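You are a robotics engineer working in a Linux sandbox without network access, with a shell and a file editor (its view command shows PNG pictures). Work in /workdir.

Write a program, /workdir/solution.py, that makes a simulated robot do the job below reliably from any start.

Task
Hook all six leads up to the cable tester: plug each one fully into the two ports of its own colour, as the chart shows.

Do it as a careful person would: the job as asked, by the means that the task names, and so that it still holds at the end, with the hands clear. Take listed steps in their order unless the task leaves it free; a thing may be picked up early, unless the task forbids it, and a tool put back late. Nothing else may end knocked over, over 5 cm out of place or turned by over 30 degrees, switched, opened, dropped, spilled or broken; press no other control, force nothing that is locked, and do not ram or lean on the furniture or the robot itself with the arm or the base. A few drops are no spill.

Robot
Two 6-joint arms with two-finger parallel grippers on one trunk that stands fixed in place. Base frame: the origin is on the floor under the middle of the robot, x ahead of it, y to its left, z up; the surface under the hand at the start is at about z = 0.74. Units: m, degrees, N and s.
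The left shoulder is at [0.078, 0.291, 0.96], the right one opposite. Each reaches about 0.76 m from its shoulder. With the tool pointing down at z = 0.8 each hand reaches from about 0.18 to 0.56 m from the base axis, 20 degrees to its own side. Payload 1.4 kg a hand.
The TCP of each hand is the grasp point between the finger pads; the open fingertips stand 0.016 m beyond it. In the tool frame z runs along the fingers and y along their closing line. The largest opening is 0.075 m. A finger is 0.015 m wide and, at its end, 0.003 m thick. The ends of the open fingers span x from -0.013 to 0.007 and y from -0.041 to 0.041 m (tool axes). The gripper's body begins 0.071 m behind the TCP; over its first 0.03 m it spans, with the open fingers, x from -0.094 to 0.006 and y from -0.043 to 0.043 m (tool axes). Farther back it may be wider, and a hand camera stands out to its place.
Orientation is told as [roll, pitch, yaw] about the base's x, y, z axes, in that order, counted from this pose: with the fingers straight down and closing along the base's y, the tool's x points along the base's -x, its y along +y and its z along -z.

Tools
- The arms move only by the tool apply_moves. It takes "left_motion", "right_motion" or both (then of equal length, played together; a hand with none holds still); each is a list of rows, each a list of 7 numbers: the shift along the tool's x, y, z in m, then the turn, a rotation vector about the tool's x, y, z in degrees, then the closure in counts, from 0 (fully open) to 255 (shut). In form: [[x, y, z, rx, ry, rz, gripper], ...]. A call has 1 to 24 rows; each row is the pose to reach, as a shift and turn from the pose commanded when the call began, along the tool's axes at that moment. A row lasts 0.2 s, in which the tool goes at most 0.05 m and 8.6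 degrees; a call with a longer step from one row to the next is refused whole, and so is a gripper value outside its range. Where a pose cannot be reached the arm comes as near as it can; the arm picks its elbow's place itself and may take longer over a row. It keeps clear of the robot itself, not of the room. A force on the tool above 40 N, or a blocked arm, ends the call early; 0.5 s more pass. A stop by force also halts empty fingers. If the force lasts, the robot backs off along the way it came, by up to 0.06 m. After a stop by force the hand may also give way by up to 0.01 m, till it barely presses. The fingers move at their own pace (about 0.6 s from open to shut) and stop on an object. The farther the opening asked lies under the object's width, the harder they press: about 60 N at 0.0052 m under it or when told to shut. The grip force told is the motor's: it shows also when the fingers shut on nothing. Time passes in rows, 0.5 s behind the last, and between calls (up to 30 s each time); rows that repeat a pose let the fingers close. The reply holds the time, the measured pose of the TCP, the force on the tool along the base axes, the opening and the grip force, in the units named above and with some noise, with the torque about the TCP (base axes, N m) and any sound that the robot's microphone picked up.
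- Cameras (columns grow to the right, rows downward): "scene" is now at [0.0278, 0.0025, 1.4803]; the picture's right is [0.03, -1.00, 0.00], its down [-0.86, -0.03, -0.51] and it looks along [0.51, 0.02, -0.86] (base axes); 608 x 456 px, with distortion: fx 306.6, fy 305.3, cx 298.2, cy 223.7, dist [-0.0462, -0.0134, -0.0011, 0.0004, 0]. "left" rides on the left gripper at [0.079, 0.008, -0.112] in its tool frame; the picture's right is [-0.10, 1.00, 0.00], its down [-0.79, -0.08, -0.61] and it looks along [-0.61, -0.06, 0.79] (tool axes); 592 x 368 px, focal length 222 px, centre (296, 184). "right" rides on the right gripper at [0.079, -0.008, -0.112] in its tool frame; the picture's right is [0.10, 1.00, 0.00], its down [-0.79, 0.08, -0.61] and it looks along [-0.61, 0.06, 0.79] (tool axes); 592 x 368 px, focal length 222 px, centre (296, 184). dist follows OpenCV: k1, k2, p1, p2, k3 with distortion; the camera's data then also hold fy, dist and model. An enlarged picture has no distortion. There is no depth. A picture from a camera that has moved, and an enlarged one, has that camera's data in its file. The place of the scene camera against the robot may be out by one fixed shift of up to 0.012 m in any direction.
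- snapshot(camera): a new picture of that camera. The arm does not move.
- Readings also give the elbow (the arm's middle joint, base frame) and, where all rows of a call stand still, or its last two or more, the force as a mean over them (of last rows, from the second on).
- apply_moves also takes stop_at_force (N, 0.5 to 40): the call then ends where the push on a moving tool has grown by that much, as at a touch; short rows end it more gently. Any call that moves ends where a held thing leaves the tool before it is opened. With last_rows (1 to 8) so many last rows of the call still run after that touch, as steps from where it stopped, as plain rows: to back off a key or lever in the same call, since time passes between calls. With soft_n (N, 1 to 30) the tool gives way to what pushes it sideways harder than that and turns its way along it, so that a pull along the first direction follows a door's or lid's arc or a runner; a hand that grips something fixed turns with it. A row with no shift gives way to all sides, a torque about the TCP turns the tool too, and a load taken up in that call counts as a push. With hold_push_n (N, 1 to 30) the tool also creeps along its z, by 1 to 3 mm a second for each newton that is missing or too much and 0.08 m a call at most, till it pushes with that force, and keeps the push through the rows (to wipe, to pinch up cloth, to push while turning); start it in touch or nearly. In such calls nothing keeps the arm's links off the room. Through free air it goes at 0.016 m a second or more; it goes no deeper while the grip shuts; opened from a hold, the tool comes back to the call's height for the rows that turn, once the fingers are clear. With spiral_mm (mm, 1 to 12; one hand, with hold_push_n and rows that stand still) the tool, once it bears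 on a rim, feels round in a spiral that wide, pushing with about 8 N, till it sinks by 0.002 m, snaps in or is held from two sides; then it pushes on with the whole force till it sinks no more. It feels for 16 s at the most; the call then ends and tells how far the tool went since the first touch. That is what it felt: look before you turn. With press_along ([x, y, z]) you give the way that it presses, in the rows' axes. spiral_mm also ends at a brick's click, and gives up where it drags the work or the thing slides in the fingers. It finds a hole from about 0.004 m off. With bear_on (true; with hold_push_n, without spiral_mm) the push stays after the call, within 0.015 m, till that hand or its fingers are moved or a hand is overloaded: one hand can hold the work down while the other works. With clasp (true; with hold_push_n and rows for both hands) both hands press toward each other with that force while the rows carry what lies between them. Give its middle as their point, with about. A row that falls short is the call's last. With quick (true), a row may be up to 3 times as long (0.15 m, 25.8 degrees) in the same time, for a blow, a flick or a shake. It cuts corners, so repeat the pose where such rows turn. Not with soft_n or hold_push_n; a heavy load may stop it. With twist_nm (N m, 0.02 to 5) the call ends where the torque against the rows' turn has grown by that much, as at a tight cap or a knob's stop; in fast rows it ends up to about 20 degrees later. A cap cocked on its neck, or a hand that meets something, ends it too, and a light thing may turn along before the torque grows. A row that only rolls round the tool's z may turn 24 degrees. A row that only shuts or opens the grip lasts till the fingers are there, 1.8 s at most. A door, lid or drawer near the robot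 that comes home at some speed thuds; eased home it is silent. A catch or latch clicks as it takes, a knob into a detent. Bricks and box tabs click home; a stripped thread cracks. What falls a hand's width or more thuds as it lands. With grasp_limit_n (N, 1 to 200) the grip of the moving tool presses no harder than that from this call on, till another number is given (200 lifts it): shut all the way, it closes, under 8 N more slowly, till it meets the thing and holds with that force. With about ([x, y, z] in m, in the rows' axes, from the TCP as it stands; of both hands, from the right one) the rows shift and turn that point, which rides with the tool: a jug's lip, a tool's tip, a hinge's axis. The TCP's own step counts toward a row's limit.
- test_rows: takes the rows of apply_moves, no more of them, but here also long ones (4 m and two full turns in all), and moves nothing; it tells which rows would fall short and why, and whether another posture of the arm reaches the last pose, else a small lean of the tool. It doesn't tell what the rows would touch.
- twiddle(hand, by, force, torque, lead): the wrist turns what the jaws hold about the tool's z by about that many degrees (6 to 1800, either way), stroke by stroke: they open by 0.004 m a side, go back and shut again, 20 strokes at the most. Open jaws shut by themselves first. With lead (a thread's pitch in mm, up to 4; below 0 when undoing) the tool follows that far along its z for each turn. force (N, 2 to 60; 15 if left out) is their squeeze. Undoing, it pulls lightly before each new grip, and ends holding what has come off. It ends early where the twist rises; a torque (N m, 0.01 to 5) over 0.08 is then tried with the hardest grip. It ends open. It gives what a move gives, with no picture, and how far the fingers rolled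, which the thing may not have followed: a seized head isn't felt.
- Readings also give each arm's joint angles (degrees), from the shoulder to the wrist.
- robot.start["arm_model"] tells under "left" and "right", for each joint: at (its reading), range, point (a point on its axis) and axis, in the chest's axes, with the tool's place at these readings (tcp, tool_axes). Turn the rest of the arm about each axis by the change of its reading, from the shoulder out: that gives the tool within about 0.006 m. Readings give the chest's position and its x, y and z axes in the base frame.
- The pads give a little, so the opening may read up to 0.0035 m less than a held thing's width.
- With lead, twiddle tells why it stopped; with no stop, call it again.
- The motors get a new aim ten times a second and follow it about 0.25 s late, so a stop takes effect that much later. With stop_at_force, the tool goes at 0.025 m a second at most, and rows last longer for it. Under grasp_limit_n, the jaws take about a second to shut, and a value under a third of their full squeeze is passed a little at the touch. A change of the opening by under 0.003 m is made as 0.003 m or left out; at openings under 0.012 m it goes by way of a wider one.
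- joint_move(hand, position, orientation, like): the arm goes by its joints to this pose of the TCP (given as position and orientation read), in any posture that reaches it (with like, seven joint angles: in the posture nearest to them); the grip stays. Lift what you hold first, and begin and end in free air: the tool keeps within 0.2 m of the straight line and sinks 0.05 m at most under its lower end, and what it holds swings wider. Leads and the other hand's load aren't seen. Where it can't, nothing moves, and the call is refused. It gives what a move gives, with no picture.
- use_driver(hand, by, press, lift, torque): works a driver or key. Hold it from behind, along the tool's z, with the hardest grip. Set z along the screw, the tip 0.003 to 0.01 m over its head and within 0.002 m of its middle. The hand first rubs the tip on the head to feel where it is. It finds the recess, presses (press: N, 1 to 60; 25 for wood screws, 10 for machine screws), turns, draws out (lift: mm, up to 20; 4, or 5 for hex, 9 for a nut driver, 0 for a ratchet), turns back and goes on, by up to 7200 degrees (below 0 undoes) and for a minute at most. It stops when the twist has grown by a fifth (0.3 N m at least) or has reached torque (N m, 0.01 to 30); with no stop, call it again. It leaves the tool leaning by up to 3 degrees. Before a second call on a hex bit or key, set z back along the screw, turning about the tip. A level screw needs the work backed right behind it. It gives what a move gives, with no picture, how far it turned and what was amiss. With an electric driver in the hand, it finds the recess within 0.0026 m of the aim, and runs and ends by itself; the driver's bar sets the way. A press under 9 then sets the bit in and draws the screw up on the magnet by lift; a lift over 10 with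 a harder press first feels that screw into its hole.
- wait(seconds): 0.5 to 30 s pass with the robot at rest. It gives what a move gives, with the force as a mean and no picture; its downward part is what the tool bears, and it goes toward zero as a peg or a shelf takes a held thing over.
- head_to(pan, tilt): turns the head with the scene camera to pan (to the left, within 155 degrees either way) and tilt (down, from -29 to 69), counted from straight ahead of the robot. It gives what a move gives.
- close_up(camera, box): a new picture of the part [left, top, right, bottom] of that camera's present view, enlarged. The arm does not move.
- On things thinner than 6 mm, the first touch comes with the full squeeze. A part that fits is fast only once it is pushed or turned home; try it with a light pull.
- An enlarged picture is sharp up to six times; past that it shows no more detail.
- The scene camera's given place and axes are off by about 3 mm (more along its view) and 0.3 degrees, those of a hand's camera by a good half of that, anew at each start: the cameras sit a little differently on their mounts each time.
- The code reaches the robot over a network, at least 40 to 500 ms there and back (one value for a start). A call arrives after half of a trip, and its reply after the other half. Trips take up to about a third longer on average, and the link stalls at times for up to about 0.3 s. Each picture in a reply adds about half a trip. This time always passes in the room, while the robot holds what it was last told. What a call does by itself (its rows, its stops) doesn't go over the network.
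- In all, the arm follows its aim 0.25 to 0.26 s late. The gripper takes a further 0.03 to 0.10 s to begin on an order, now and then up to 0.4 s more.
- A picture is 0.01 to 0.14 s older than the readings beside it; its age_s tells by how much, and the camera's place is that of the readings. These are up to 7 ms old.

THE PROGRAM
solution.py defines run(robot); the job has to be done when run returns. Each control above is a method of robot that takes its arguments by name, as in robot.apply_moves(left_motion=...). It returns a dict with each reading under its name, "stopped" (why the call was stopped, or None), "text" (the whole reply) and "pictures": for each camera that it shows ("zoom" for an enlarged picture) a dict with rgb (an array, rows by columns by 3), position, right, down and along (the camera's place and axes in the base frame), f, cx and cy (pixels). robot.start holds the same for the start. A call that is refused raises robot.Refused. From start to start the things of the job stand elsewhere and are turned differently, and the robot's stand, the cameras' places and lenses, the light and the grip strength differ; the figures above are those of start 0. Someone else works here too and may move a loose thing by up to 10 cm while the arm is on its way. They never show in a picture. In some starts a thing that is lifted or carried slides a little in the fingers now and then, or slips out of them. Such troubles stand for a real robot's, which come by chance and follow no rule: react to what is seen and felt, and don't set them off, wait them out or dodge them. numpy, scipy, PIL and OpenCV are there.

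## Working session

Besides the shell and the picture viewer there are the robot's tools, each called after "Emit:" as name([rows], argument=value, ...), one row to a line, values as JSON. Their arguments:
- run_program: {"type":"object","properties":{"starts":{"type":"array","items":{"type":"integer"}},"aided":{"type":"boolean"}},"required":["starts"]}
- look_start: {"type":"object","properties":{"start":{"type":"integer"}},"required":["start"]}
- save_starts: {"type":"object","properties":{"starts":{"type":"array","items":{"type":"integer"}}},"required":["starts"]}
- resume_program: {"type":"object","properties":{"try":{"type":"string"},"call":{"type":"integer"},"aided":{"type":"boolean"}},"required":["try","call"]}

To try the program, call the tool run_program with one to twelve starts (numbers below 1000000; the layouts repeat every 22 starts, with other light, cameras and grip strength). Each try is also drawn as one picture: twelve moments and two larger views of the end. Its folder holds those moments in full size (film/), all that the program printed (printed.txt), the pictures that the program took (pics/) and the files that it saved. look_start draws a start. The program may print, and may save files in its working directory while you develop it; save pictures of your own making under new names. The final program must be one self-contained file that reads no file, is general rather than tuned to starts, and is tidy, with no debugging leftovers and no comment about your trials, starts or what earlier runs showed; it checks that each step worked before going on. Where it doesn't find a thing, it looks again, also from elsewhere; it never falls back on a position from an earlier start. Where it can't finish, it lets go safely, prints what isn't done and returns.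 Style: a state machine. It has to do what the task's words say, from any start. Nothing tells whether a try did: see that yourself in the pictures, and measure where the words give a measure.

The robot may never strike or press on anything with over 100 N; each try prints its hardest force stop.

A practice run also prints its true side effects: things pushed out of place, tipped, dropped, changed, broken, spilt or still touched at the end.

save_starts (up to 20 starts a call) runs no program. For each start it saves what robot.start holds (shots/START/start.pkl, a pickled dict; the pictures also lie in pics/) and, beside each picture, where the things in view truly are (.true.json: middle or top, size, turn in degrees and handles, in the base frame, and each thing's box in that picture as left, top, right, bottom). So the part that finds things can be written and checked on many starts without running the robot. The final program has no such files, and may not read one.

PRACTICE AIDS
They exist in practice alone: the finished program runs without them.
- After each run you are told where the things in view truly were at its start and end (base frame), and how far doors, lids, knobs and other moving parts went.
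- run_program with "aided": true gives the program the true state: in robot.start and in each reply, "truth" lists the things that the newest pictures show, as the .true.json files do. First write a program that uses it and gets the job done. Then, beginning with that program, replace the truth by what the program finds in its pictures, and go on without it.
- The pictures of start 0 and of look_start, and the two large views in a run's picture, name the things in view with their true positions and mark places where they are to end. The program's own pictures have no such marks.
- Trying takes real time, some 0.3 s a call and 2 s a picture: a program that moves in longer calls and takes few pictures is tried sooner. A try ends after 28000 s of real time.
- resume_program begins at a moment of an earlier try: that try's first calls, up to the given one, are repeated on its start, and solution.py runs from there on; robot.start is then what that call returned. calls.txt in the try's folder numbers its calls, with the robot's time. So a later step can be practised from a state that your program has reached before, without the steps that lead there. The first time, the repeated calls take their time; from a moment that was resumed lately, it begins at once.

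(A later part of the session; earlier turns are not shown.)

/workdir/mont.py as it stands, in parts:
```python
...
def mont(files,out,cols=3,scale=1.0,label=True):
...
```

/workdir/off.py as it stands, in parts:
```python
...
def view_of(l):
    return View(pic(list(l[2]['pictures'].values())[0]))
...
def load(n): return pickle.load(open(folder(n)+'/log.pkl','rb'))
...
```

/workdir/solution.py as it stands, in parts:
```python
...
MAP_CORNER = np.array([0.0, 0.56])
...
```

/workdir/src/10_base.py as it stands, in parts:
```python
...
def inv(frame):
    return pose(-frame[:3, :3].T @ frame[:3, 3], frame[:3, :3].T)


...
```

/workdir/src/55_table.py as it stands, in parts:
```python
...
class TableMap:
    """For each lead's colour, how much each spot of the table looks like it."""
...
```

```bash
cd /workdir && cat setup_exp.py exp_insert.py exp.py off.py pics.py t4.py
```

```text
def setup(robot, sides=('left','right')):
    link=Link(robot); arms={s:Arm(link,s) for s in ('left','right')}
    for a in arms.values(): a.swing_to(pose([.25,.5*a.outward,1.0],euler(pitch=LEAN)))
    head=Head(link); log(head.find_tester(.74))
    truth=link.call('snapshot',camera='scene').get('truth')
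    for s in sides:
        a=arms[s]; a.base=head.base
        a.swing_to(inv(head.base)@pose([-.2,.42*a.outward,.12],euler(pitch=35)))
        a.find_mount()
        for y,x,z,p,yaw in ((.25,-.15,.1,10,-10),(.1,-.1,.07,0,0)):
            a.move(pose([x,y*a.outward,z],euler(0,p,yaw*a.outward)),rest=1); before=a.pinch; a.look(); log(s,a.located,a.agreeing,show(offset(before,a.pinch)),np.degrees(a.errors[6:]))
        a.move(pose([-.2,.3*a.outward,.12]))
    return link,arms,head,truth
def show(d):
    if d.shape==(4,4): return np.r_[d[:3,3]/MM,angles(d)].round(1)
    return np.r_[d[:3]/MM,np.degrees(d[3:])].round(1)
def true_plug(head,t):
    k=PLUGS[t['name'].split()[0]]
    P=pose(t['centre'],euler(yaw=t['yaw']+90))@pose([(k.length+.01+k.pin)/2-k.pin,0,0])
    P=inv(pose([.557,.0505,.74]))@P
    return P
STIFF=np.array([350,350,350,12,12,12.])
def zoom(a,point,power=5,**kw):
    v=a.link.close_up(a.side,a.lens.box_around(a.lens.project(apply(inv(a.mount),point)),power))
    a.joints=a.chain.solve(v.read@inv(a.read_mount),a.joints)[0]
    tag(pinch=a.pinch,mount=a.mount,side=a.side,**kw); return v
def cmd(a): return a.chain.solve(a.aim,a.joints)[0]
def st(a,n):
    log(n,'pinch',show(a.pinch),'lag',np.degrees(cmd(a)-a.joints),'F',a.reading('force'),a.reading('ft_torque'),'%.4f'%a.reading('gripper_width'))
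def pick(a,c,P):
    k=PLUGS[c]; S=Silhouette(c)
    grasp=lambda P: pose(apply(P,[-.019,0,.0015-k.height/2]),euler(yaw=angles(P)[2]))
    a.opening=k.width+.016
    a.move(shifted(grasp(P),[0,0,.08]),shifted(grasp(P),[0,0,.025]),rest=1); a.look()
    v=zoom(a,apply(inv(a.pinch)@P,k.middle),4,colour=c,guess=inv(a.pinch)@P,what='table')
    cam=a.camera
    P2,_,ag=fit_edges([v],S.find,lambda p:inv(cam)@p,P,P,spread([4,4,1.5],[1,1,6]),(16,8,4,2)); log('sight',c,show(offset(P,P2)),len(ag))
    if len(ag)>35: P=P2
    a.move(grasp(P),pace=.008,rest=1); a.grip(0); st(a,'shut'); a.look()
    H=inv(a.pinch)@P; H=pose([H[0,3],0,H[2,3]],euler(pitch=angles(H)[1])); log('held guess',show(H))
    return held(a,c,H)
def held(a,c,H):
    v=zoom(a,[0,0,.005],colour=c,guess=H,what='held')
    H2,_,ag=fit_edges([v],Silhouette(c).find,lambda p:inv(a.mount)@p,H,H,spread([2,.5,2],[1,4,1]),(10,6,4,2)); log('held',show(H2),len(ag),'world',show(a.pinch@H2))
    return H2 if len(ag)>30 else H

def insert(a,c,H,box):
    k=PLUGS[c]; port=PORTS[c,box]
    at=lambda depth,dy=0,dz=0: pose(port+[-k.pin+depth,dy,dz])@inv(H)
    tip=lambda: (apply(a.pinch@H,[k.pin,0,0])-port)*1000
    up=a.pinch; up[2,3]=.09
    a.move(up,shifted(at(-.02),[0,0,.055]),at(-.015)); a.look(); H=held(a,c,H)
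    def aim(target,force):
        goal=a.joints_for(target)[0]; J=a.chain.motion(goal)[1]
        f=H[:3,0]*force; tau=J.T@np.r_[f,np.cross(H[:3,3],f)]
        return a.chain.forward(goal+base+tau/STIFF)
    def peek(n):
        t=tip(); er,do,pl=a.errors.copy(),a.doubt.copy(),a.play; a.look(); s=tip(); log('  ',n,'tip',t,'seen',s,'F',a.reading('force'),a.agreeing); zoom(a,[0,0,.005],colour=c,guess=H,what='push'); a.errors,a.doubt,a.play=er,do,pl
        return s
    for attempt in range(4):
        a.move(at(-.004,0,.001),pace=.005,rest=1); a.look(); log('tip',tip())
        for i in range(3):
            if np.abs(tip()[1:]-[0,.7]).max()<1.1: break
            goal=a.joints_for(at(-.003,0,.0007))[0]; miss=goal-a.joints; lag=cmd(a)-a.joints
            new=np.where(miss*lag>0,lag+miss,np.clip(lag+2.5*miss,-DEAD_BAND-abs(miss),DEAD_BAND+abs(miss)))
            a.play_rows([a.chain.forward(a.joints+new)]*2); a.look(); log(' fix tip',tip())
        base=cmd(a)-a.joints
        a.play_rows([aim(at(d*MM,0,z*MM),f) for d,z,f in ((-1.5,.7,0),(0,.7,0),(1.5,.5,0),(3,0,0),(4,0,.5),(4.5,0,1),(4.5,0,1))]); s=peek('enter')
        if s[0]>2 and np.abs(s[1:]).max()<1.5: break
        a.move(at(-.008),pace=.005)
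    else: return False
    for top in (18,28):
        ds=np.linspace(.005,k.pin-.002,int((k.pin-.005)/.004)+2)
        r=a.play_rows([aim(at(d),3) for d in ds]+[aim(at(k.pin-.001),f) for f in np.linspace(6,top,5)]+[aim(at(k.pin),f) for f in (top,top,top*.66,top*.33,1)])
        s=peek('push %d'%top)
        if 'snap' in r['text'] or 'click' in r['text']: break
    a.grip(k.width+.008); a.move(shifted(a.pinch,[-.004,0,.05])); a.look(); zoom(a,[0,0,-.04],3)
    return True
def park(a): a.swing_to(pose([.25,.5*a.outward,1.0],euler(pitch=LEAN)))
def experiment(robot):
    link,arms,head,truth=setup(robot)
    for a in arms.values(): park(a)
    for side,c,box in (('left','white','SEND'),('left','blue','SEND'),('left','yellow','SEND'),('right','red','RETURN'),('right','green','RETURN'),('right','black','RETURN'),('right','white','RETURN'),('left','red','SEND')):
        a=arms[side]; M=head.survey(); ps=[(s,p) for s,p in M.plugs(c) if apply(p,PLUGS[c].middle)[0]<-.03]; log('=====',c,box,[(round(s,2),show(p)) for s,p in ps])
        P=max((p for _,p in ps[:2]),key=lambda p:p[1,3]*a.outward)
        a.swing_to(inv(head.base)@pose([-.15,.25*a.outward,.13],euler(pitch=10)))
        H=pick(a,c,P)
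        if not insert(a,c,H,box): a.move(pose([-.1,a.pinch[1,3],.005])); a.grip(.035)
        a.move(pose([-.1,a.pinch[1,3],.14])); park(a)
    head.survey()
def experiment(robot):
    side='left' if robot.start['left_position'][1]+robot.start['right_position'][1]>-.05 else 'right'
    link,arms,head,truth=setup(robot,(side,))
    a=arms[side]; a.opening=.016
    T=pose([-.045,.15*a.outward,.045])
    a.move(shifted(T,[-.03,0,.05]),T,rest=1); a.look()
    er,do=a.errors.copy(),a.doubt.copy()
    c=a.chain.solve(a.aim,a.joints)[0]
    for j,step in enumerate(np.radians([.09,.12,.12,.3,.25])):
        for s in [1]*7+[-1]*13+[1]*6:
            c[j]+=s*step; a.play_rows([a.chain.forward(c)]); q1=a.joints.copy(); a.look(); seen=a.pinch
            tag(j=j,c=c,q1=q1,q2=a.joints,res=offset(a.modelled(a.joints,er),seen),J=a.chain.motion(a.joints)[1]); a.errors,a.doubt=er.copy(),do.copy()
import glob,pickle,sys,time
for _f in sorted(glob.glob('/workdir/src/*.py')): exec(compile(open(_f).read(),_f,'exec'))
import mont
np.set_printoptions(precision=2,suppress=True,linewidth=220)
def log(*a): print(*a)
def tag(**k): pass
def pic(p):
    if p['rgb'].ndim<3: p=dict(p,rgb=cv2.imdecode(p['rgb'],1)[:,:,::-1])
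    return p
def view_of(l):
    return View(pic(list(l[2]['pictures'].values())[0]))
def folder(n):
    n=str(n).split('_'); return glob.glob('/workdir/runs/%03d_%s'%(int(n[0]),'start'+n[1] if n[1:] else '*'))[0]
def load(n): return pickle.load(open(folder(n)+'/log.pkl','rb'))
def show(d):
    if d.shape==(4,4): return np.r_[d[:3,3]/MM,angles(d)].round(1)
    return np.r_[d[:3]/MM,np.degrees(d[3:])].round(1)
def bgr(v,gamma=1): return np.ascontiguousarray((255*(v.rgb/255)**gamma).astype(np.uint8)[:,:,::-1])
# usage: pics.py run cols scale idx...   (hand pictures are shown upright)
from off import *
L=load(sys.argv[1]); ims=[]
for a in sys.argv[4:]:
    for i in (range(int(a.split('-')[0]),int(a.split('-')[1])+1) if '-' in a else [int(a)]):
        if i>=len(L) or not L[i][2]['pictures']: continue
        im=bgr(view_of(L[i]),.85)
        if L[i][1].get('camera')!='scene': im=np.ascontiguousarray(im[::-1,::-1])
        cv2.putText(im,str(i),(4,22),0,.7,(0,255,255),2); ims.append(im)
mont.mont(ims,'/workdir/v/a.png',int(sys.argv[2]),float(sys.argv[3]))
from off import *
L=load(sys.argv[1]); ims=[]
for i in map(int,sys.argv[2:]):
    l=L[i]; v=view_of(l); m=l[3]['mount']; H=l[3].get('fit',l[3]['guess']); S=Silhouette(l[3]['colour'])
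    im=bgr(v,.7)
    for p in S.rim(v,inv(m)@H)[1][::2]: cv2.circle(im,tuple(p.round().astype(int)),1,(255,0,255),-1)
    im=np.ascontiguousarray(im[::-1,::-1][30:-30,135:-135]); cv2.putText(im,str(i),(4,22),0,.7,(0,255,255),2); ims.append(im)
mont.mont(ims,'v/a.png',5,1)
```

```bash
cd /workdir && ls runs runs/011* && cat runs/011*/log.txt | cut -c1-230 | head -150
```

```text
runs:
002_start0
003_start0
004_start0
005_start0
006_start0
007_start0
008_start0
009_start0
009_start1
009_start10
009_start2
009_start3
009_start4
009_start5
009_start6
009_start7
009_start8
009_start9
010_start0
011_start0
012_start3
012_start6

runs/011_start0:
calls.txt
film
film.png
log.pkl
log.txt
pics
printed.txt
solution.py
   5    2.5 tester [0.56 0.05 0.74] [0.04 0.18 0.04] 528
   5    2.5 True
   8    4.2 mount left [-0.6  0.2 -1.3  0.   0.   0. ] 101 104
  10    6.5 left True 446 [ 4.3 -1.7  8.8 -0.9 -2.9  2.1] [-0.48 -0.7  -0.2  -1.61 -0.33  2.  ]
  12    9.0 left True 474 [-1.5  1.4  1.1 -0.  -0.2  0.1] [-0.24 -0.76  0.47 -2.24 -0.18  2.27]
  15   12.4 mount right [-1.8 -0.3 -1.  -0.   0.   0.1] 85 104
  17   14.8 right True 367 [ 5.9 -6.  -0.9 -0.8  1.3  0.6] [-0.29  0.41 -0.44  1.1   0.15 -1.16]
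  19   17.2 right True 464 [ 1.7 -3.5  0.1 -0.6  0.1  0.1] [-1.34  0.34  0.32  0.67 -0.46 -1.98]
  25   22.6 ===== white SEND [(np.float32(0.7), array([-53.6,  75.7,   7. ,   0. ,  -0. ,   8.5])), (np.float32(0.68), array([-39.5,  23.5,   7. ,   0. ,  -0. ,   3. ]))]
  29   27.2 sight white [-1.7  0.7 -1.3 -0.3  0.9 -0.2] 75
  31   30.1 shut pinch [-75.4  74.   -0.9   0.1   0.    8.2] lag [-0.07  0.26 -0.23 -0.28  0.48 -0.43] F [-2.7, 0.7, 4.4] [-0.04, 0.14, 0.0] 0.0126
  32   30.1 held guess [20.9  0.   6.1  0.   0.8  0. ]
  33   30.1 held [21.8 -0.6  7.  -0.2 -1.1 -0.9] 38 world [-54.3  75.3   6.5  -0.2  -1.    7.2]
  36   32.5 held [21.7 -0.6  7.8 -0.4 -2.3 -0.8] 31 world [-45.1  63.   40.3   0.2  -0.8   0.1]
  38   34.3 tip [-4.89 -0.76 -0.28]
  40   36.4    enter tip [ 0.55  1.61 -3.36] seen [ 0.21  1.27 -3.72] F [-1.8, -1.2, 1.7] 373
  44   38.9 tip [-3.81  1.09  0.13]
  46   41.0    enter tip [ 0.83  1.62 -2.45] seen [ 0.21  1.47 -2.83] F [-6.0, 1.4, 0.8] 372
  50   43.4 tip [-4.63  0.61 -0.27]
  52   45.6    enter tip [ 0.66  1.7  -2.22] seen [ 0.23  1.91 -2.41] F [-1.2, -0.6, 2.7] 372
  56   48.0 tip [-5.04  1.14 -0.19]
  58   49.1  fix tip [-1.95 -1.28  1.44]
  60   50.2  fix tip [-3.58  0.08 -0.4 ]
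  62   52.3    enter tip [ 2.4  -0.16  0.35] seen [ 2.21 -0.62  0.9 ] F [-4.1, -1.4, 4.7] 375
  65   56.6    push 18 tip [ 9.89  0.21 -9.37] seen [ 8.53 -0.91 -9.35] F [-11.6, 0.4, 8.7] 349
  67   60.1    >> ['stops so far: 1', 'stopped in row 14 (left hand): the arm was blocked; the commanded pose is now the measured one']
  67   60.1 STOPPED stopped in row 14 (left hand): the arm was blocked; the commanded pose is now the measured one
  68   60.1    push 28 tip [13.02 -0.11 -4.66] seen [10.65 -0.84 -6.86] F [-3.9, -0.6, 1.2] 350
  70   62.2    >> ['stops so far: 1']
  71   63.2    >> ['stops so far: 1']
  74   64.9    >> ['stops so far: 1']
  75   66.4    >> ['stops so far: 1']
  78   66.4 ===== blue SEND [(np.float32(0.82), array([-69.2, 186.8,   7. ,   0. ,  -0. , -18.5])), (np.float32(0.82), array([-87. , 137.7,   7. ,   0. ,  -0. , -18.5]))]
  79   68.4    >> ['stops so far: 1']
  80   70.4    >> ['stops so far: 1']
  82   70.4 sight blue [ 2.7 -0.4 -2.4  0.   0.1 -2. ] 79
  83   72.2    >> ['stops so far: 1']
  84   73.2    >> ['stops so far: 1']
  84   73.2 shut pinch [-84.  192.5  -1.3   0.1   0.1 -20.2] lag [-0.16  0.16  0.02 -0.74 -0.78 -0.77] F [-3.6, 0.0, 3.6] [0.01, 0.06, 0.03] 0.0151
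  85   73.2 held guess [18.1  0.   5.6  0.   0.   0. ]
  86   73.2 held [18.1  0.1  7.2 -0.1  0.2  0.1] 55 world [-66.6 186.2   6.2   0.    0.3 -20.2]
  87   75.9    >> ['stops so far: 1']
  89   75.9 held [18.3  0.1  6.9 -0.3  0.3  0.1] 49 world [-32.5 241.2  38.8  -0.4   0.8  -0.6]
  90   77.8    >> ['stops so far: 1']
  91   77.8 tip [-4.39  0.86  0.32]
  92   80.1    >> ['stops so far: 1']
  93   80.1    enter tip [ 2.99  0.06 -0.34] seen [ 2.44  0.53 -0.35] F [-5.9, -0.8, 3.2] 219
  95   83.7    >> ['heard: snap', 'stops so far: 1']
  96   83.7    push 18 tip [13.94  0.21 -0.09] seen [12.91  0.23 -0.18] F [-7.4, -0.2, 4.5] 226
  98   85.0    >> ['stops so far: 1']
  99   86.0    >> ['stops so far: 1']
 102   87.7    >> ['stops so far: 1']
 103   89.0    >> ['stops so far: 1']
 106   89.0 ===== yellow SEND [(np.float32(0.9), array([-41.3, 274.1,   6. ,   0. ,  -0. ,  -4. ])), (np.float32(0.89), array([-36. , 325.7,   6. ,   0. ,  -0. ,  -4.5]))]
 107   90.9    >> ['stops so far: 1']
 108   93.2    >> ['stops so far: 1']
 110   93.2 sight yellow [ 3.9 -0.3 -1.4 -0.1  1.3 -2.5] 77
 111   95.0    >> ['stops so far: 1']
 112   96.0    >> ['stops so far: 1']
 112   96.0 shut pinch [-50.1 327.6   1.    0.1  -0.1  -7.2] lag [-0.09  0.25 -0.   -0.65 -0.38 -0.4 ] F [-3.7, -0.8, 2.1] [-0.04, 0.09, 0.01] 0.0101
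 113   96.0 held guess [17.9  0.   3.4  0.   1.3  0. ]
 114   96.0 held [18.6 -0.1  4.3  0.1  0.5 -0.3] 44 world [-31.6 324.3   5.4   0.2   0.5  -7.5]
 115   99.1    >> ['stops so far: 1']
 117   99.1 held [19.2 -0.1  4.1 -0.1  0.3 -0.1] 48 world [-30.1 151.3  39.5  -0.1   0.2  -0.7]
 118  100.8    >> ['stops so far: 1']
 119  100.8 tip [-5.48  0.2   0.3 ]
 120  102.9    >> ['stops so far: 1']
 121  102.9    enter tip [ 3.92  0.34 -0.91] seen [ 3.46  0.11 -0.73] F [-4.9, 0.0, 3.8] 267
 123  106.4    >> ['heard: snap', 'stops so far: 1']
 124  106.4    push 18 tip [14.88  0.17 -0.15] seen [14.05  0.05 -0.47] F [-2.0, -1.6, 3.3] 249
 126  107.6    >> ['stops so far: 1']
 127  108.6    >> ['stops so far: 1']
 130  110.3    >> ['stops so far: 1']
 131  111.7    >> ['stops so far: 1']
 134  111.7 ===== red RETURN [(np.float32(0.92), array([-82.2, -83.8,   6. ,   0. ,  -0. , -13. ])), (np.float32(0.87), array([-72.5, -33.8,   6. ,   0. ,  -0. , -17. ]))]
 135  113.9    >> ['stops so far: 1']
 136  116.5    >> ['stops so far: 1']
 138  116.5 sight red [ 2.8 -0.2 -2.   0.  -0.3 -1.4] 67
 139  118.4    >> ['stops so far: 1']
 140  119.4    >> ['stops so far: 1']
 140  119.4 shut pinch [-98.  -78.7  -0.3   0.6  -0.1 -14.4] lag [-0.11  0.5  -0.55 -0.1   0.65  0.38] F [-3.8, -3.2, 2.9] [0.02, 0.06, -0.01] 0.0169
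 141  119.4 held guess [20.5  0.   3.9  0.  -0.3  0. ]
 142  119.4 held [19.1 -0.1  5.  -0.8  0.2 -0.1] 56 world [-80.3 -82.2   5.1  -0.2   0.2 -14.3]
 143  121.9    >> ['stops so far: 1']
 145  121.9 held [20.3  0.1  4.6 -0.3 -0.2  0.1] 54 world [-26.6 -61.7  40.5   0.2  -0.1   0.1]
 146  123.5    >> ['stops so far: 1']
 147  123.5 tip [-4.92  0.65  0.81]
 148  125.7    >> ['stops so far: 1']
 149  125.7    enter tip [ 3.35 -1.05 -1.07] seen [ 2.84 -0.64 -0.63] F [-7.2, -3.2, 2.3] 307
 151  129.2    >> ['heard: snap', 'stops so far: 1']
 152  129.2    push 18 tip [11.27 -0.41 -0.56] seen [10.76  0.   -0.55] F [-5.9, -3.9, -1.0] 289
 154  130.5    >> ['stops so far: 1']
 155  131.5    >> ['stops so far: 1']
 158  133.4    >> ['stops so far: 1']
 159  135.1    >> ['stops so far: 1']
 162  135.1 ===== green RETURN [(np.float32(0.87), array([ -51.8, -153.8,    6.5,    0. ,   -0. ,   -3. ])), (np.float32(0.85), array([ -58.8, -205.1,    6.5,    0. ,   -0. ,   -5.5]))]
 163  137.2    >> ['stops so far: 1']
 164  139.2    >> ['stops so far: 1']
 166  139.2 sight green [ 2.7  0.1 -1.8  0.1  0.8  0.2] 67
 167  141.1    >> ['stops so far: 1']
 168  142.1    >> ['stops so far: 1']
 168  142.1 shut pinch [ -76.6 -202.7   -1.1    0.1    0.2   -5. ] lag [-0.15  0.28 -0.06 -0.62  0.04 -0.54] F [-0.9, 0.5, 2.7] [0.0, 0.01, -0.03] 0.0115
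 169  142.1 held guess [20.6  0.   5.1  0.   0.6  0. ]
 170  142.1 held [20.1  0.3  5.8 -0.   0.1  0.8] 49 world [ -56.4 -202.5    5.4    0.1    0.4   -4.1]
 171  144.6    >> ['stops so far: 1']
 173  144.6 held [20.5  0.2  5.7  0.1  0.1  0.6] 56 world [ -25.2 -244.9   39.5    0.2    0.3   -0.2]
 174  146.2    >> ['stops so far: 1']
 175  146.2 tip [-4.43 -2.96  0.04]
 176  147.4    >> ['stops so far: 1']
 177  147.4  fix tip [-3.4  -2.66  0.33]
 178  148.7    >> ['stops so far: 1']
 179  148.7  fix tip [-4.33  0.29 -0.49]
 180  149.8    >> ['stops so far: 1']
 181  149.8  fix tip [-4.21  0.43 -0.5 ]
 182  152.0    >> ['stops so far: 1']
 183  152.0    enter tip [ 2.73 -0.29 -0.79] seen [ 1.94  1.78 -0.21] F [-4.1, -1.2, 1.4] 226
 185  153.4    >> ['stops so far: 1']
 186  154.6    >> ['stops so far: 1']
 187  154.6 tip [-2.83  1.77  2.55]
 188  155.7    >> ['stops so far: 1']
 189  155.7  fix tip [-3.43  0.59  0.07]
 190  157.9    >> ['stops so far: 1']
 191  157.9    enter tip [ 2.21 -0.83 -0.37] seen [ 1.86 -0.22 -0.34] F [-1.6, 0.2, 1.5] 226
 193  159.4    >> ['stops so far: 1']
 194  160.6    >> ['stops so far: 1']
 195  160.6 tip [-4.74 -1.04 -0.28]
 196  162.7    >> ['stops so far: 1']
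 197  162.7    enter tip [ 2.86 -1.21 -0.47] seen [ 1.91 -0.57 -0.23] F [-6.1, -0.4, 1.5] 226
 199  164.2    >> ['stops so far: 1']
 200  165.2    >> ['stops so far: 1']
 201  165.2 tip [-5.99 -2.03 -0.08]
 202  166.3    >> ['stops so far: 1']
 203  166.3  fix tip [ 1.05 -0.75  3.29]
 204  167.5    >> ['stops so far: 1']
 205  167.5  fix tip [-2.04  0.2   1.18]
 206  169.6    >> ['stops so far: 1']
 207  169.6    enter tip [ 3.14 -1.15 -0.71] seen [ 2.01  1.21 -0.56] F [-5.0, -1.3, 1.5] 223
 209  172.9    >> ['stops so far: 1']
 210  172.9    push 18 tip [ 7.26 -1.06 -0.37] seen [ 6.62  0.31 -0.39] F [-4.8, -1.2, 1.0] 228
 212  175.6    >> ['heard: snap', 'stops so far: 2', 'stopped in row 10 (right hand): the arm was blocked; the commanded pose is now the measured one']
 212  175.6 STOPPED stopped in row 10 (right hand): the arm was blocked; the commanded pose is now the measured one
 213  175.6    push 28 tip [13.19 -2.75  2.96] seen [10.39  0.28  0.63] F [-1.5, 0.8, -0.8] 228
 215  176.7    >> ['stops so far: 2']
 216  177.9    >> ['stops so far: 2']
 219  179.6    >> ['stops so far: 2']
 220  181.1    >> ['stops so far: 2']
 223  181.1 ===== black RETURN [(np.float32(0.9), array([ -98.5, -332. ,    6. ,    0. ,   -0. ,  -30. ])), (np.float32(0.89), array([ -73.3, -285.7,    6. ,    0. ,   -0. ,  -24.5]))]
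 224  183.2    >> ['stops so far: 2']
 225  185.6    >> ['stops so far: 2']
 227  185.6 sight black [ 2.1  0.1 -1.5  0.1 -0.7  1.4] 75
```

View /workdir/start0/pics/000_scene.png

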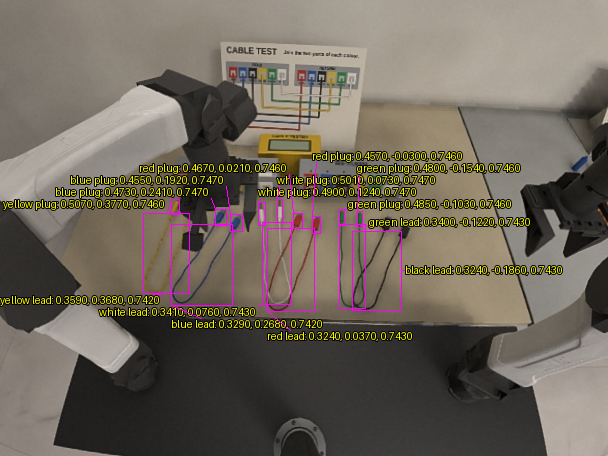

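```bash
cd /workdir && tail -n 75 runs/011*/log.txt | grep -v "stops so far: .'\]$" | cut -c1-200; cat t1.py t7.py mont.py; ls runs/011_start0/film; cat runs/011_start0/printed.txt | head -30
```

```text
 207  169.6    enter tip [ 3.14 -1.15 -0.71] seen [ 2.01  1.21 -0.56] F [-5.0, -1.3, 1.5] 223
 210  172.9    push 18 tip [ 7.26 -1.06 -0.37] seen [ 6.62  0.31 -0.39] F [-4.8, -1.2, 1.0] 228
 212  175.6    >> ['heard: snap', 'stops so far: 2', 'stopped in row 10 (right hand): the arm was blocked; the commanded pose is now the measured one']
 212  175.6 STOPPED stopped in row 10 (right hand): the arm was blocked; the commanded pose is now the measured one
 213  175.6    push 28 tip [13.19 -2.75  2.96] seen [10.39  0.28  0.63] F [-1.5, 0.8, -0.8] 228
 223  181.1 ===== black RETURN [(np.float32(0.9), array([ -98.5, -332. ,    6. ,    0. ,   -0. ,  -30. ])), (np.float32(0.89), array([ -73.3, -285.7,    6. ,    0. ,   -0. ,  -24.5]))]
 227  185.6 sight black [ 2.1  0.1 -1.5  0.1 -0.7  1.4] 75
 229  188.5 shut pinch [-114.4 -324.1   -0.7   -0.3    0.   -28. ] lag [-0.09  0.33 -0.08 -0.46 -0.33  0.07] F [-0.8, 0.9, 2.0] [-0.03, 0.06, -0.04] 0.0202
 230  188.5 held guess [19.5  0.   4.7  0.  -0.7  0. ]
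 231  188.5 held [20.1  0.   5.3  0.6 -0.9 -0.4] 62 world [ -96.4 -333.6    5.2    0.3   -0.8  -28.4]
 234  191.9 held [19.8 -0.1  5.4  0.6 -1.  -0.4] 50 world [ -25.  -154.3   39.9   -0.5    0.3    0.2]
 236  193.6 tip [-3.82  0.7   1.12]
 238  195.8    enter tip [ 2.08 -0.94 -0.34] seen [ 1.85 -0.83 -0.27] F [-1.3, -1.0, 3.8] 253
 242  198.4 tip [-4.89 -1.32 -0.22]
 244  199.5  fix tip [-2.86 -0.34  1.33]
 246  201.8    enter tip [ 3.33 -0.42 -0.91] seen [ 2.68  0.27 -0.32] F [-7.6, -1.6, 4.0] 253
 249  205.1    push 18 tip [10.48 -0.25  0.3 ] seen [ 9.72  0.03 -0.19] F [-5.4, -1.4, -1.1] 248
 259  210.7 ===== white RETURN [(np.float32(0.69), array([-24.9,  26.1,   7. ,   0. ,  -0. ,   7. ]))]
 263  216.4 sight white [-2.6  0.4 -1.3 -0.2  0.8 -0.3] 83
 265  219.3 shut pinch [-47.3  24.2   0.1   0.2  -0.1   6.6] lag [ 0.02  0.44 -0.26 -0.35  0.47  0.41] F [0.2, -0.5, 2.3] [-0.08, 0.05, 0.04] 0.0126
 266  219.3 held guess [18.6  0.   5.   0.   0.7  0. ]
 267  219.3 held [19.2  0.1  5.3  0.  -0.1  0.1] 54 world [-26.8  24.9   6.    0.3   0.    6.7]
 270  223.4 held [19.5  0.1  5.1 -0.   0.2  0.1] 37 world [ -44.6 -285.6   39.6   -0.     0.5   -0. ]
 272  225.1 tip [-5.19  3.25  0.42]
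 274  226.3  fix tip [-4.71  1.17  0.23]
 276  227.5  fix tip [-1.79  0.16  0.52]
 278  229.6    enter tip [ 4.91  1.13 -0.62] seen [ 4.97  0.32 -0.38] F [-3.6, -0.3, 0.5] 195
 281  233.9    push 18 tip [26.53 -0.19 -1.32] seen [26.3   0.2  -1.16] F [-3.1, -0.3, 5.4] 190
 283  237.7    >> ['heard: snap', 'stops so far: 3', 'stopped in row 14 (right hand): the arm was blocked; the commanded pose is now the measured one']
 283  237.7 STOPPED stopped in row 14 (right hand): the arm was blocked; the commanded pose is now the measured one
 284  237.7    push 28 tip [31.9  -0.72  2.71] seen [30.89  0.08  1.14] F [-0.9, 0.7, -2.5] 186
 294  243.0 ===== red SEND []
 294  243.0 Traceback (most recent call last):
  File "solution.py", line 846, in run
    try: _main(Rec(robot))
         ~~~~~^^^^^^^^^^^^
  File "solution.py", line 817, in experiment
    P=max((p for _,p in ps[:2]),key=lambda p:p[1,3]*a.outward)
ValueError: max() iterable argument is empty

from off import *
ims=[]
for s in range(11):
    L=load(f'9_{s}'); base=L[7][3]['base']; views=[view_of(l) for l in L[7:10]]
    t=time.time(); M=TableMap(views,inv(base@views[0].read)); t1=time.time()-t
    im=np.clip(M.rgb[:,:,::-1]*1.2,0,255).astype(np.uint8).copy()
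    out=[];E=[]
    for c in COLOURS:
        ps=M.plugs(c); k=PLUGS[c]
        out.append(c[:3]+' '+' '.join('%.2f'%x for x,_ in ps))
        for sc,P in ps:
            q=map_cells(apply(P,[[0,k.width/2,0],[k.pin,0,0],[0,-k.width/2,0],[-k.length,-k.width/2,0],[-k.length,k.width/2,0]]))
            cv2.polylines(im,[(q*16).astype(np.int32)],True,(255,255,0),1,cv2.LINE_AA,4)
        for tr in L[4][2]['truth']:
            if tr['name']==c+' plug':
                T=base@pose(tr['centre'],euler(yaw=tr['yaw']+90))@pose([(k.length+.01+k.pin)/2-k.pin,0,0])
                E.append(min((show(offset(T,P)) for _,P in ps),key=lambda e:np.linalg.norm(e[:2])))
    E=np.array(E)[:,[0,1,5]]
    print(s,'%.1f %.1f'%(t1,time.time()-t),' | '.join(out),E.mean(0),E.std(0))
    if s in (5,6,10):
        lk=sum(M.likeness[c][...,None]*np.array(col) for c,col in zip(COLOURS,[(0,0,255),(255,0,0),(255,0,255),(0,255,255),(0,255,0),(255,255,255)]))
        ims+=[im[:,60:-60],np.clip(lk,0,255).astype(np.uint8)[:,60:-60]]
mont.mont(ims,'v/a.png',2,1)
from off import *
ims=[]
def draw(M,extra=()):
    im=np.clip(M.rgb[:,:,::-1]*1.2,0,255).astype(np.uint8).copy(); o=[]
    for c,p,h in [(c,apply(P,[-PLUGS[c].length-.008,0,0]),angles(P)[2]+180) for c in COLOURS for _,P in M.plugs(c)]+list(extra):
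        tr=M.trace(c,p,h); o.append('%s%.2f:%d%s'%(c[:3],p[1],len(tr),{k:round(float(v),2) for k,v in M.lying_on(c,tr).items()} or ''))
        cv2.polylines(im,[(map_cells(tr)*16).astype(np.int32)],False,(255,0,255),1,cv2.LINE_AA,4)
    print(*o); return im[:,90:-90],tr
for s in (0,3,7,8,9,10):
    L=load(f'9_{s}'); base=L[7][3]['base']; views=[view_of(l) for l in L[7:10]]
    t=time.time(); ims.append(draw(TableMap(views,inv(base@views[0].read)))[0]); 
print(time.time()-t)
base=shifted(load('9_0')[7][3]['base'],[0,0,.002]); L=load(11); print([k for k in L[283][2] if k[:4] not in('left','righ')],L[283][2].get('heard'))
for i in (221,292):
    views=[view_of(l) for l in L[i:i+3]]; M=TableMap(views,inv(base@views[0].read))
    p=PORTS['white','RETURN']-[.046,0,0]; q=M.camera+(p-M.camera)*(M.camera[2]-.0065)/(M.camera[2]-p[2])
    im,tr=draw(M,[('white',q,180)]); ims.append(im)
z=.042-.034*np.sin(np.linspace(0,np.pi,len(tr)))**2
print(((M.camera[:2]+(tr-M.camera[:2])*((M.camera[2]-z)/(M.camera[2]-.0065))[:,None])[::5]*1000).round().T)
mont.mont(ims,'v/a.png',2,1)
import sys,cv2,numpy as np,glob,os
def mont(files,out,cols=3,scale=1.0,label=True):
    ims=[cv2.imread(f) if isinstance(f,str) else f for f in files]
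    ims=[cv2.resize(i,None,fx=scale,fy=scale,interpolation=cv2.INTER_AREA if scale<1 else cv2.INTER_CUBIC) for i in ims]
    h=max(i.shape[0] for i in ims); w=max(i.shape[1] for i in ims)
    rows=(len(ims)+cols-1)//cols
    M=np.zeros((rows*h,cols*w,3),np.uint8)
    for k,i in enumerate(ims):
        r,c=divmod(k,cols)
        M[r*h:r*h+i.shape[0],c*w:c*w+i.shape[1]]=i
        if label and isinstance(files[k],str): cv2.putText(M,os.path.basename(files[k])[:-4],(c*w+3,r*h+14),0,0.45,(0,255,255),1)
    cv2.imwrite(out,M)
if __name__=='__main__':
    mont(sys.argv[4:],sys.argv[1],int(sys.argv[2]),float(sys.argv[3]))
def plot(x,ys,w=400,h=300,line=False):
    im=np.full((h,w,3),255,np.uint8); ys=np.atleast_2d(ys); x=np.asarray(x,float)
    x0,x1,y0,y1=x.min(),x.max(),ys.min(),ys.max()
    X=lambda a:int(20+(a-x0)/(x1-x0+1e-9)*(w-40)); Y=lambda a:int(h-20-(a-y0)/(y1-y0+1e-9)*(h-40))
    cv2.line(im,(X(0),0),(X(0),h),(200,)*3); cv2.line(im,(0,Y(0)),(w,Y(0)),(200,)*3)
    for y,c in zip(ys,[(200,0,0),(0,150,0),(0,0,220),(0,150,200),(150,0,150),(0,0,0)]):
        for i,(a,b) in enumerate(zip(x,y)):
            cv2.circle(im,(X(a),Y(b)),2,c,-1)
            if line and i: cv2.line(im,(X(x[i-1]),Y(y[i-1])),(X(a),Y(b)),c)
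    cv2.putText(im,'x %.3g..%.3g y %.3g..%.3g'%(x0,x1,y0,y1),(5,12),0,.42,(0,0,0)); cv2.rectangle(im,(0,0),(w-1,h-1),(0,0,0))
    return im
00_0s.png
01_9s.png
02_27s.png
03_49s.png
04_68s.png
05_86s.png
06_106s.png
07_126s.png
08_149s.png
09_186s.png
10_218s.png
11_243s.png
Traceback (most recent call last):
  File "solution.py", line 846, in run
    try: _main(Rec(robot))
         ~~~~~^^^^^^^^^^^^
  File "solution.py", line 817, in experiment
    P=max((p for _,p in ps[:2]),key=lambda p:p[1,3]*a.outward)
ValueError: max() iterable argument is empty

real 341 cpu 8
```

View /workdir/runs/011_start0/film.png

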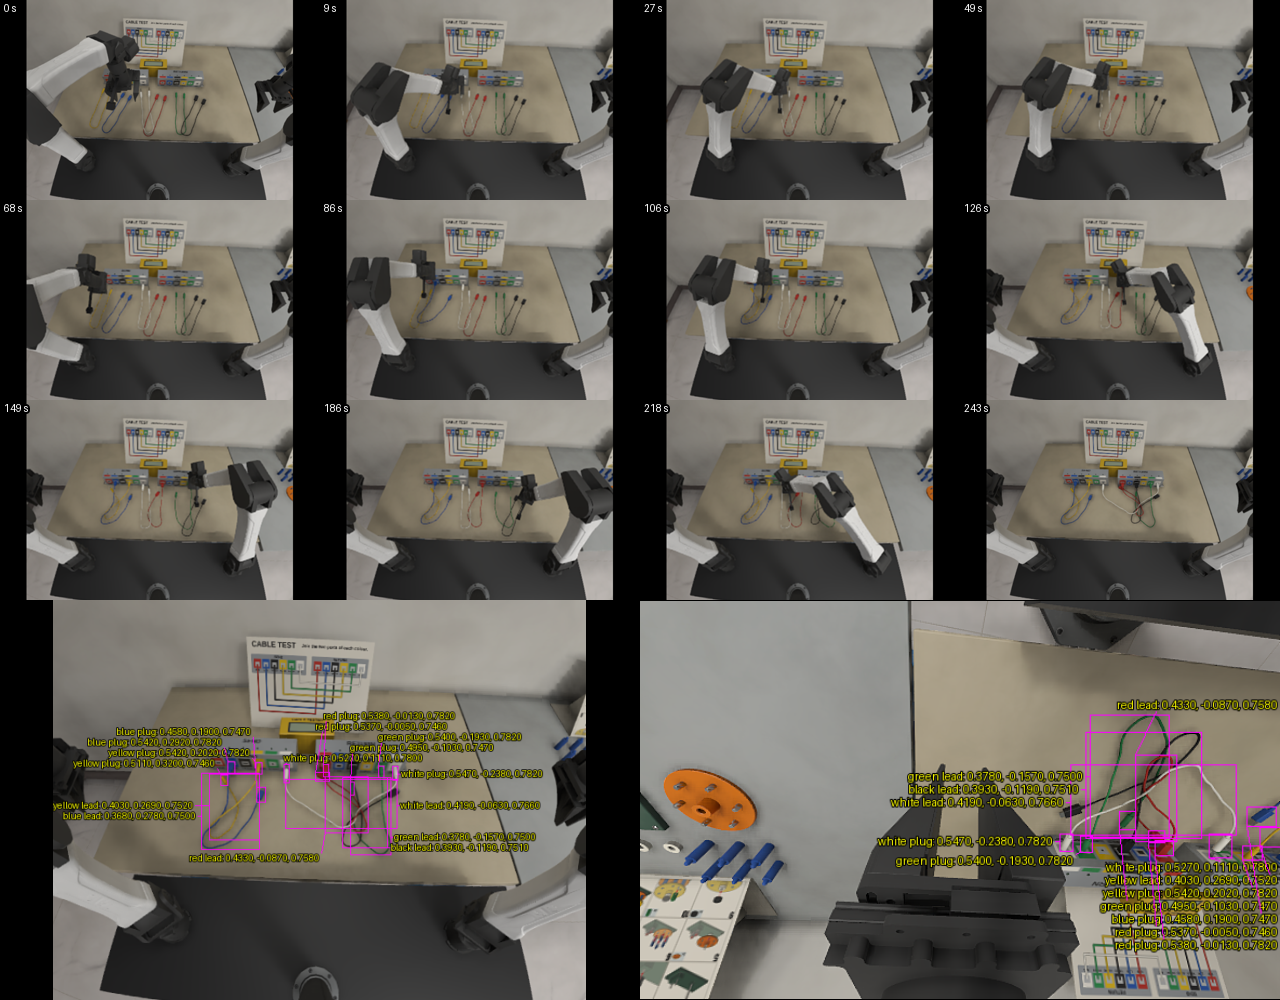

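```bash
cd /workdir && cat > t8.py <<'E'
from off import *
import off
off.MAP_CORNER[0]=0.08; off.MAP_CELLS=(364,896)
ims=[]
for s in range(11):
    L=load(f'9_{s}'); base=L[7][3]['base']; views=[view_of(l) for l in L[7:10]]
    M=TableMap(views,inv(base@views[0].read))
    im=np.clip(M.rgb[:,:,::-1]*1.2,0,255).astype(np.uint8).copy()
    cv2.putText(im,'%d %s'%(s,inv(base)[:2,3]),(70,350),0,.7,(0,255,255),2)
    ims.append(im[:,60:-60]); print(s,M.camera,views[0].size, views[0].focal)
mont.mont(ims,'v/a.png',3,.8)
E
python3 t8.py
```

```text
0 [-0.54 -0.05  0.73] [608 454] [940.6 940.6]
1 [-0.48  0.    0.73] [608 454] [946.6 946.6]
2 [-0.48  0.15  0.73] [608 454] [1039.1 1039.1]
3 [-0.53 -0.    0.73] [608 454] [1003.3 1003.3]
4 [-0.53  0.1   0.73] [608 454] [1091.6 1091.6]
5 [-0.53  0.    0.73] [608 454] [1054.5 1054.5]
6 [-0.53 -0.    0.73] [608 454] [958.4 958.4]
7 [-0.53 -0.05  0.73] [608 454] [951. 951.]
8 [-0.53  0.1   0.73] [608 454] [1027.7 1027.7]
9 [-0.53 -0.    0.73] [608 454] [950.3 950.3]
10 [-0.53  0.15  0.73] [608 454] [1065.7 1065.7]
```

View /workdir/v/a.png

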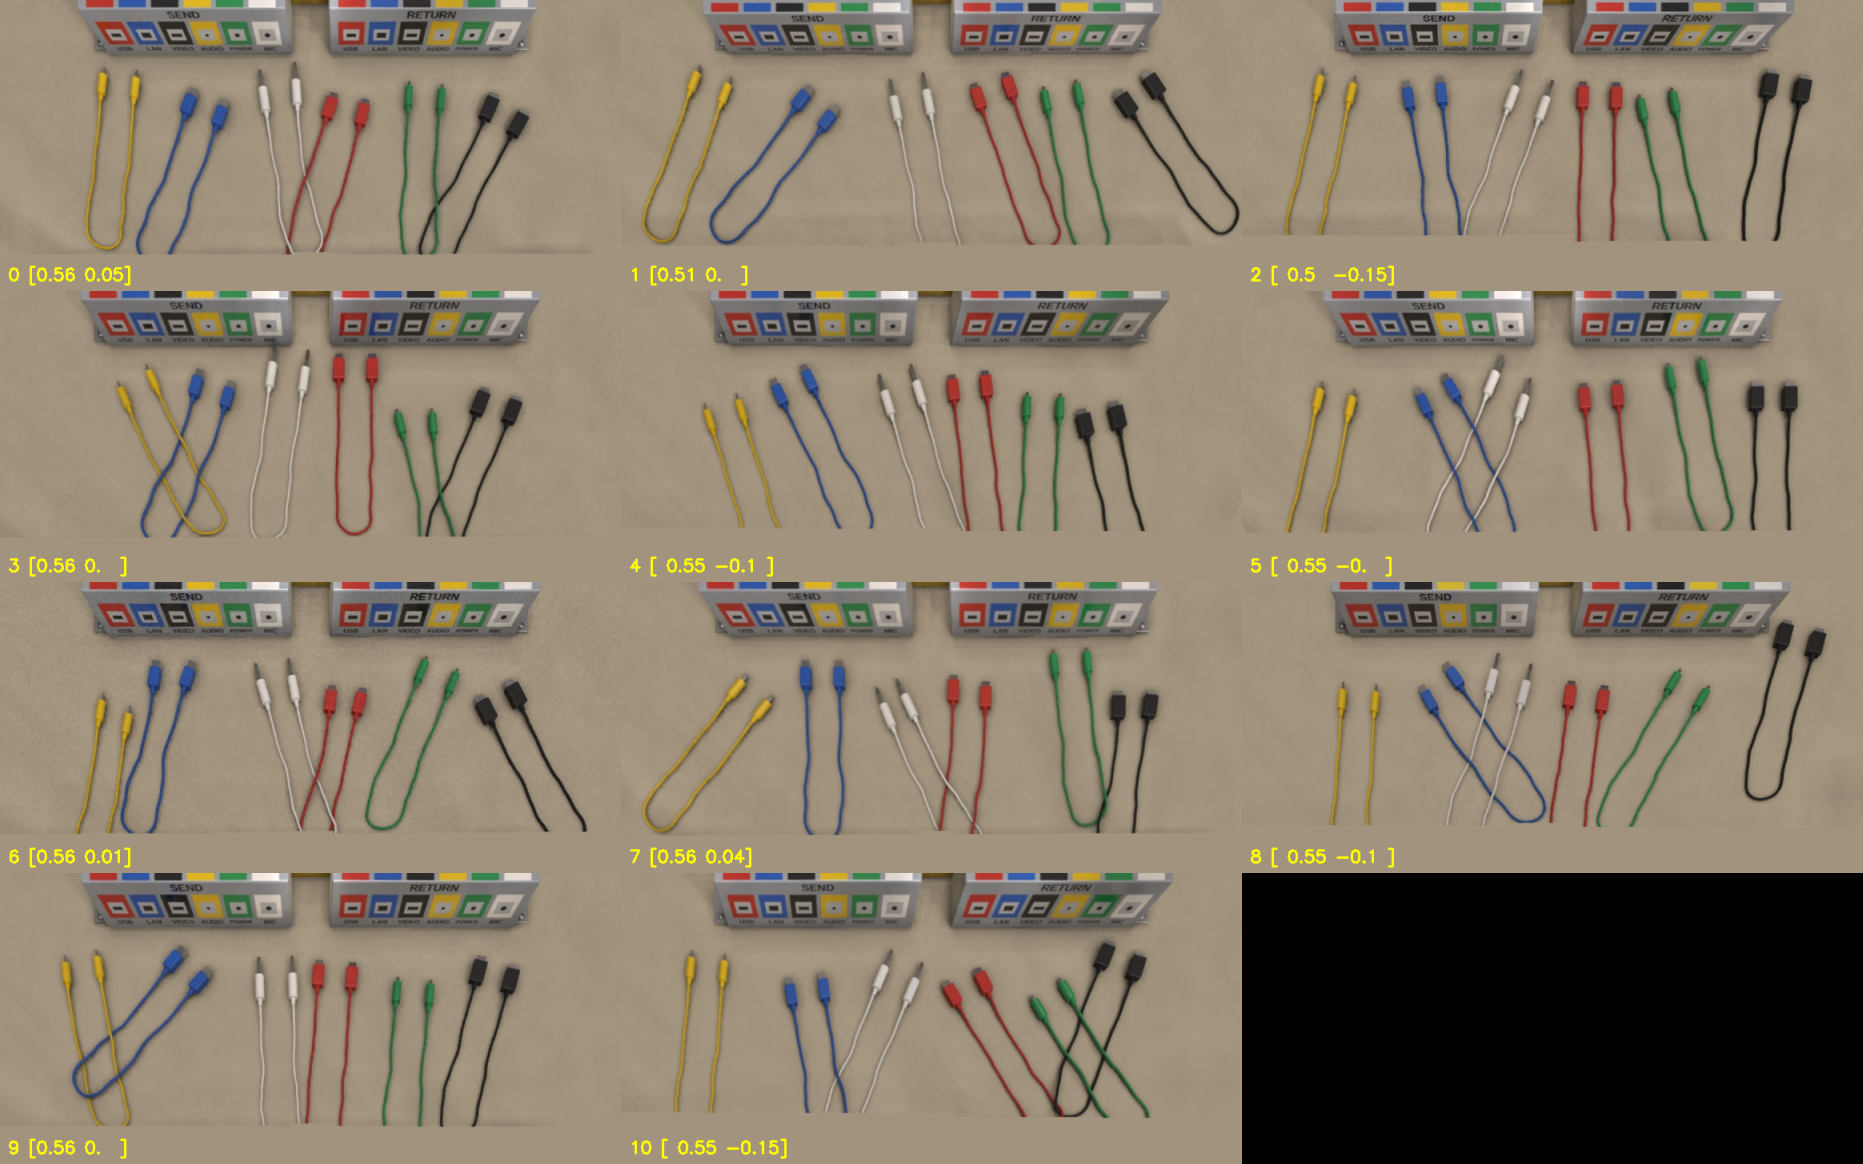

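```bash
cd /workdir && python3 t4.py 11 29 33 36 267 270 89 117 145 173 234
```

```text
(no output)
```

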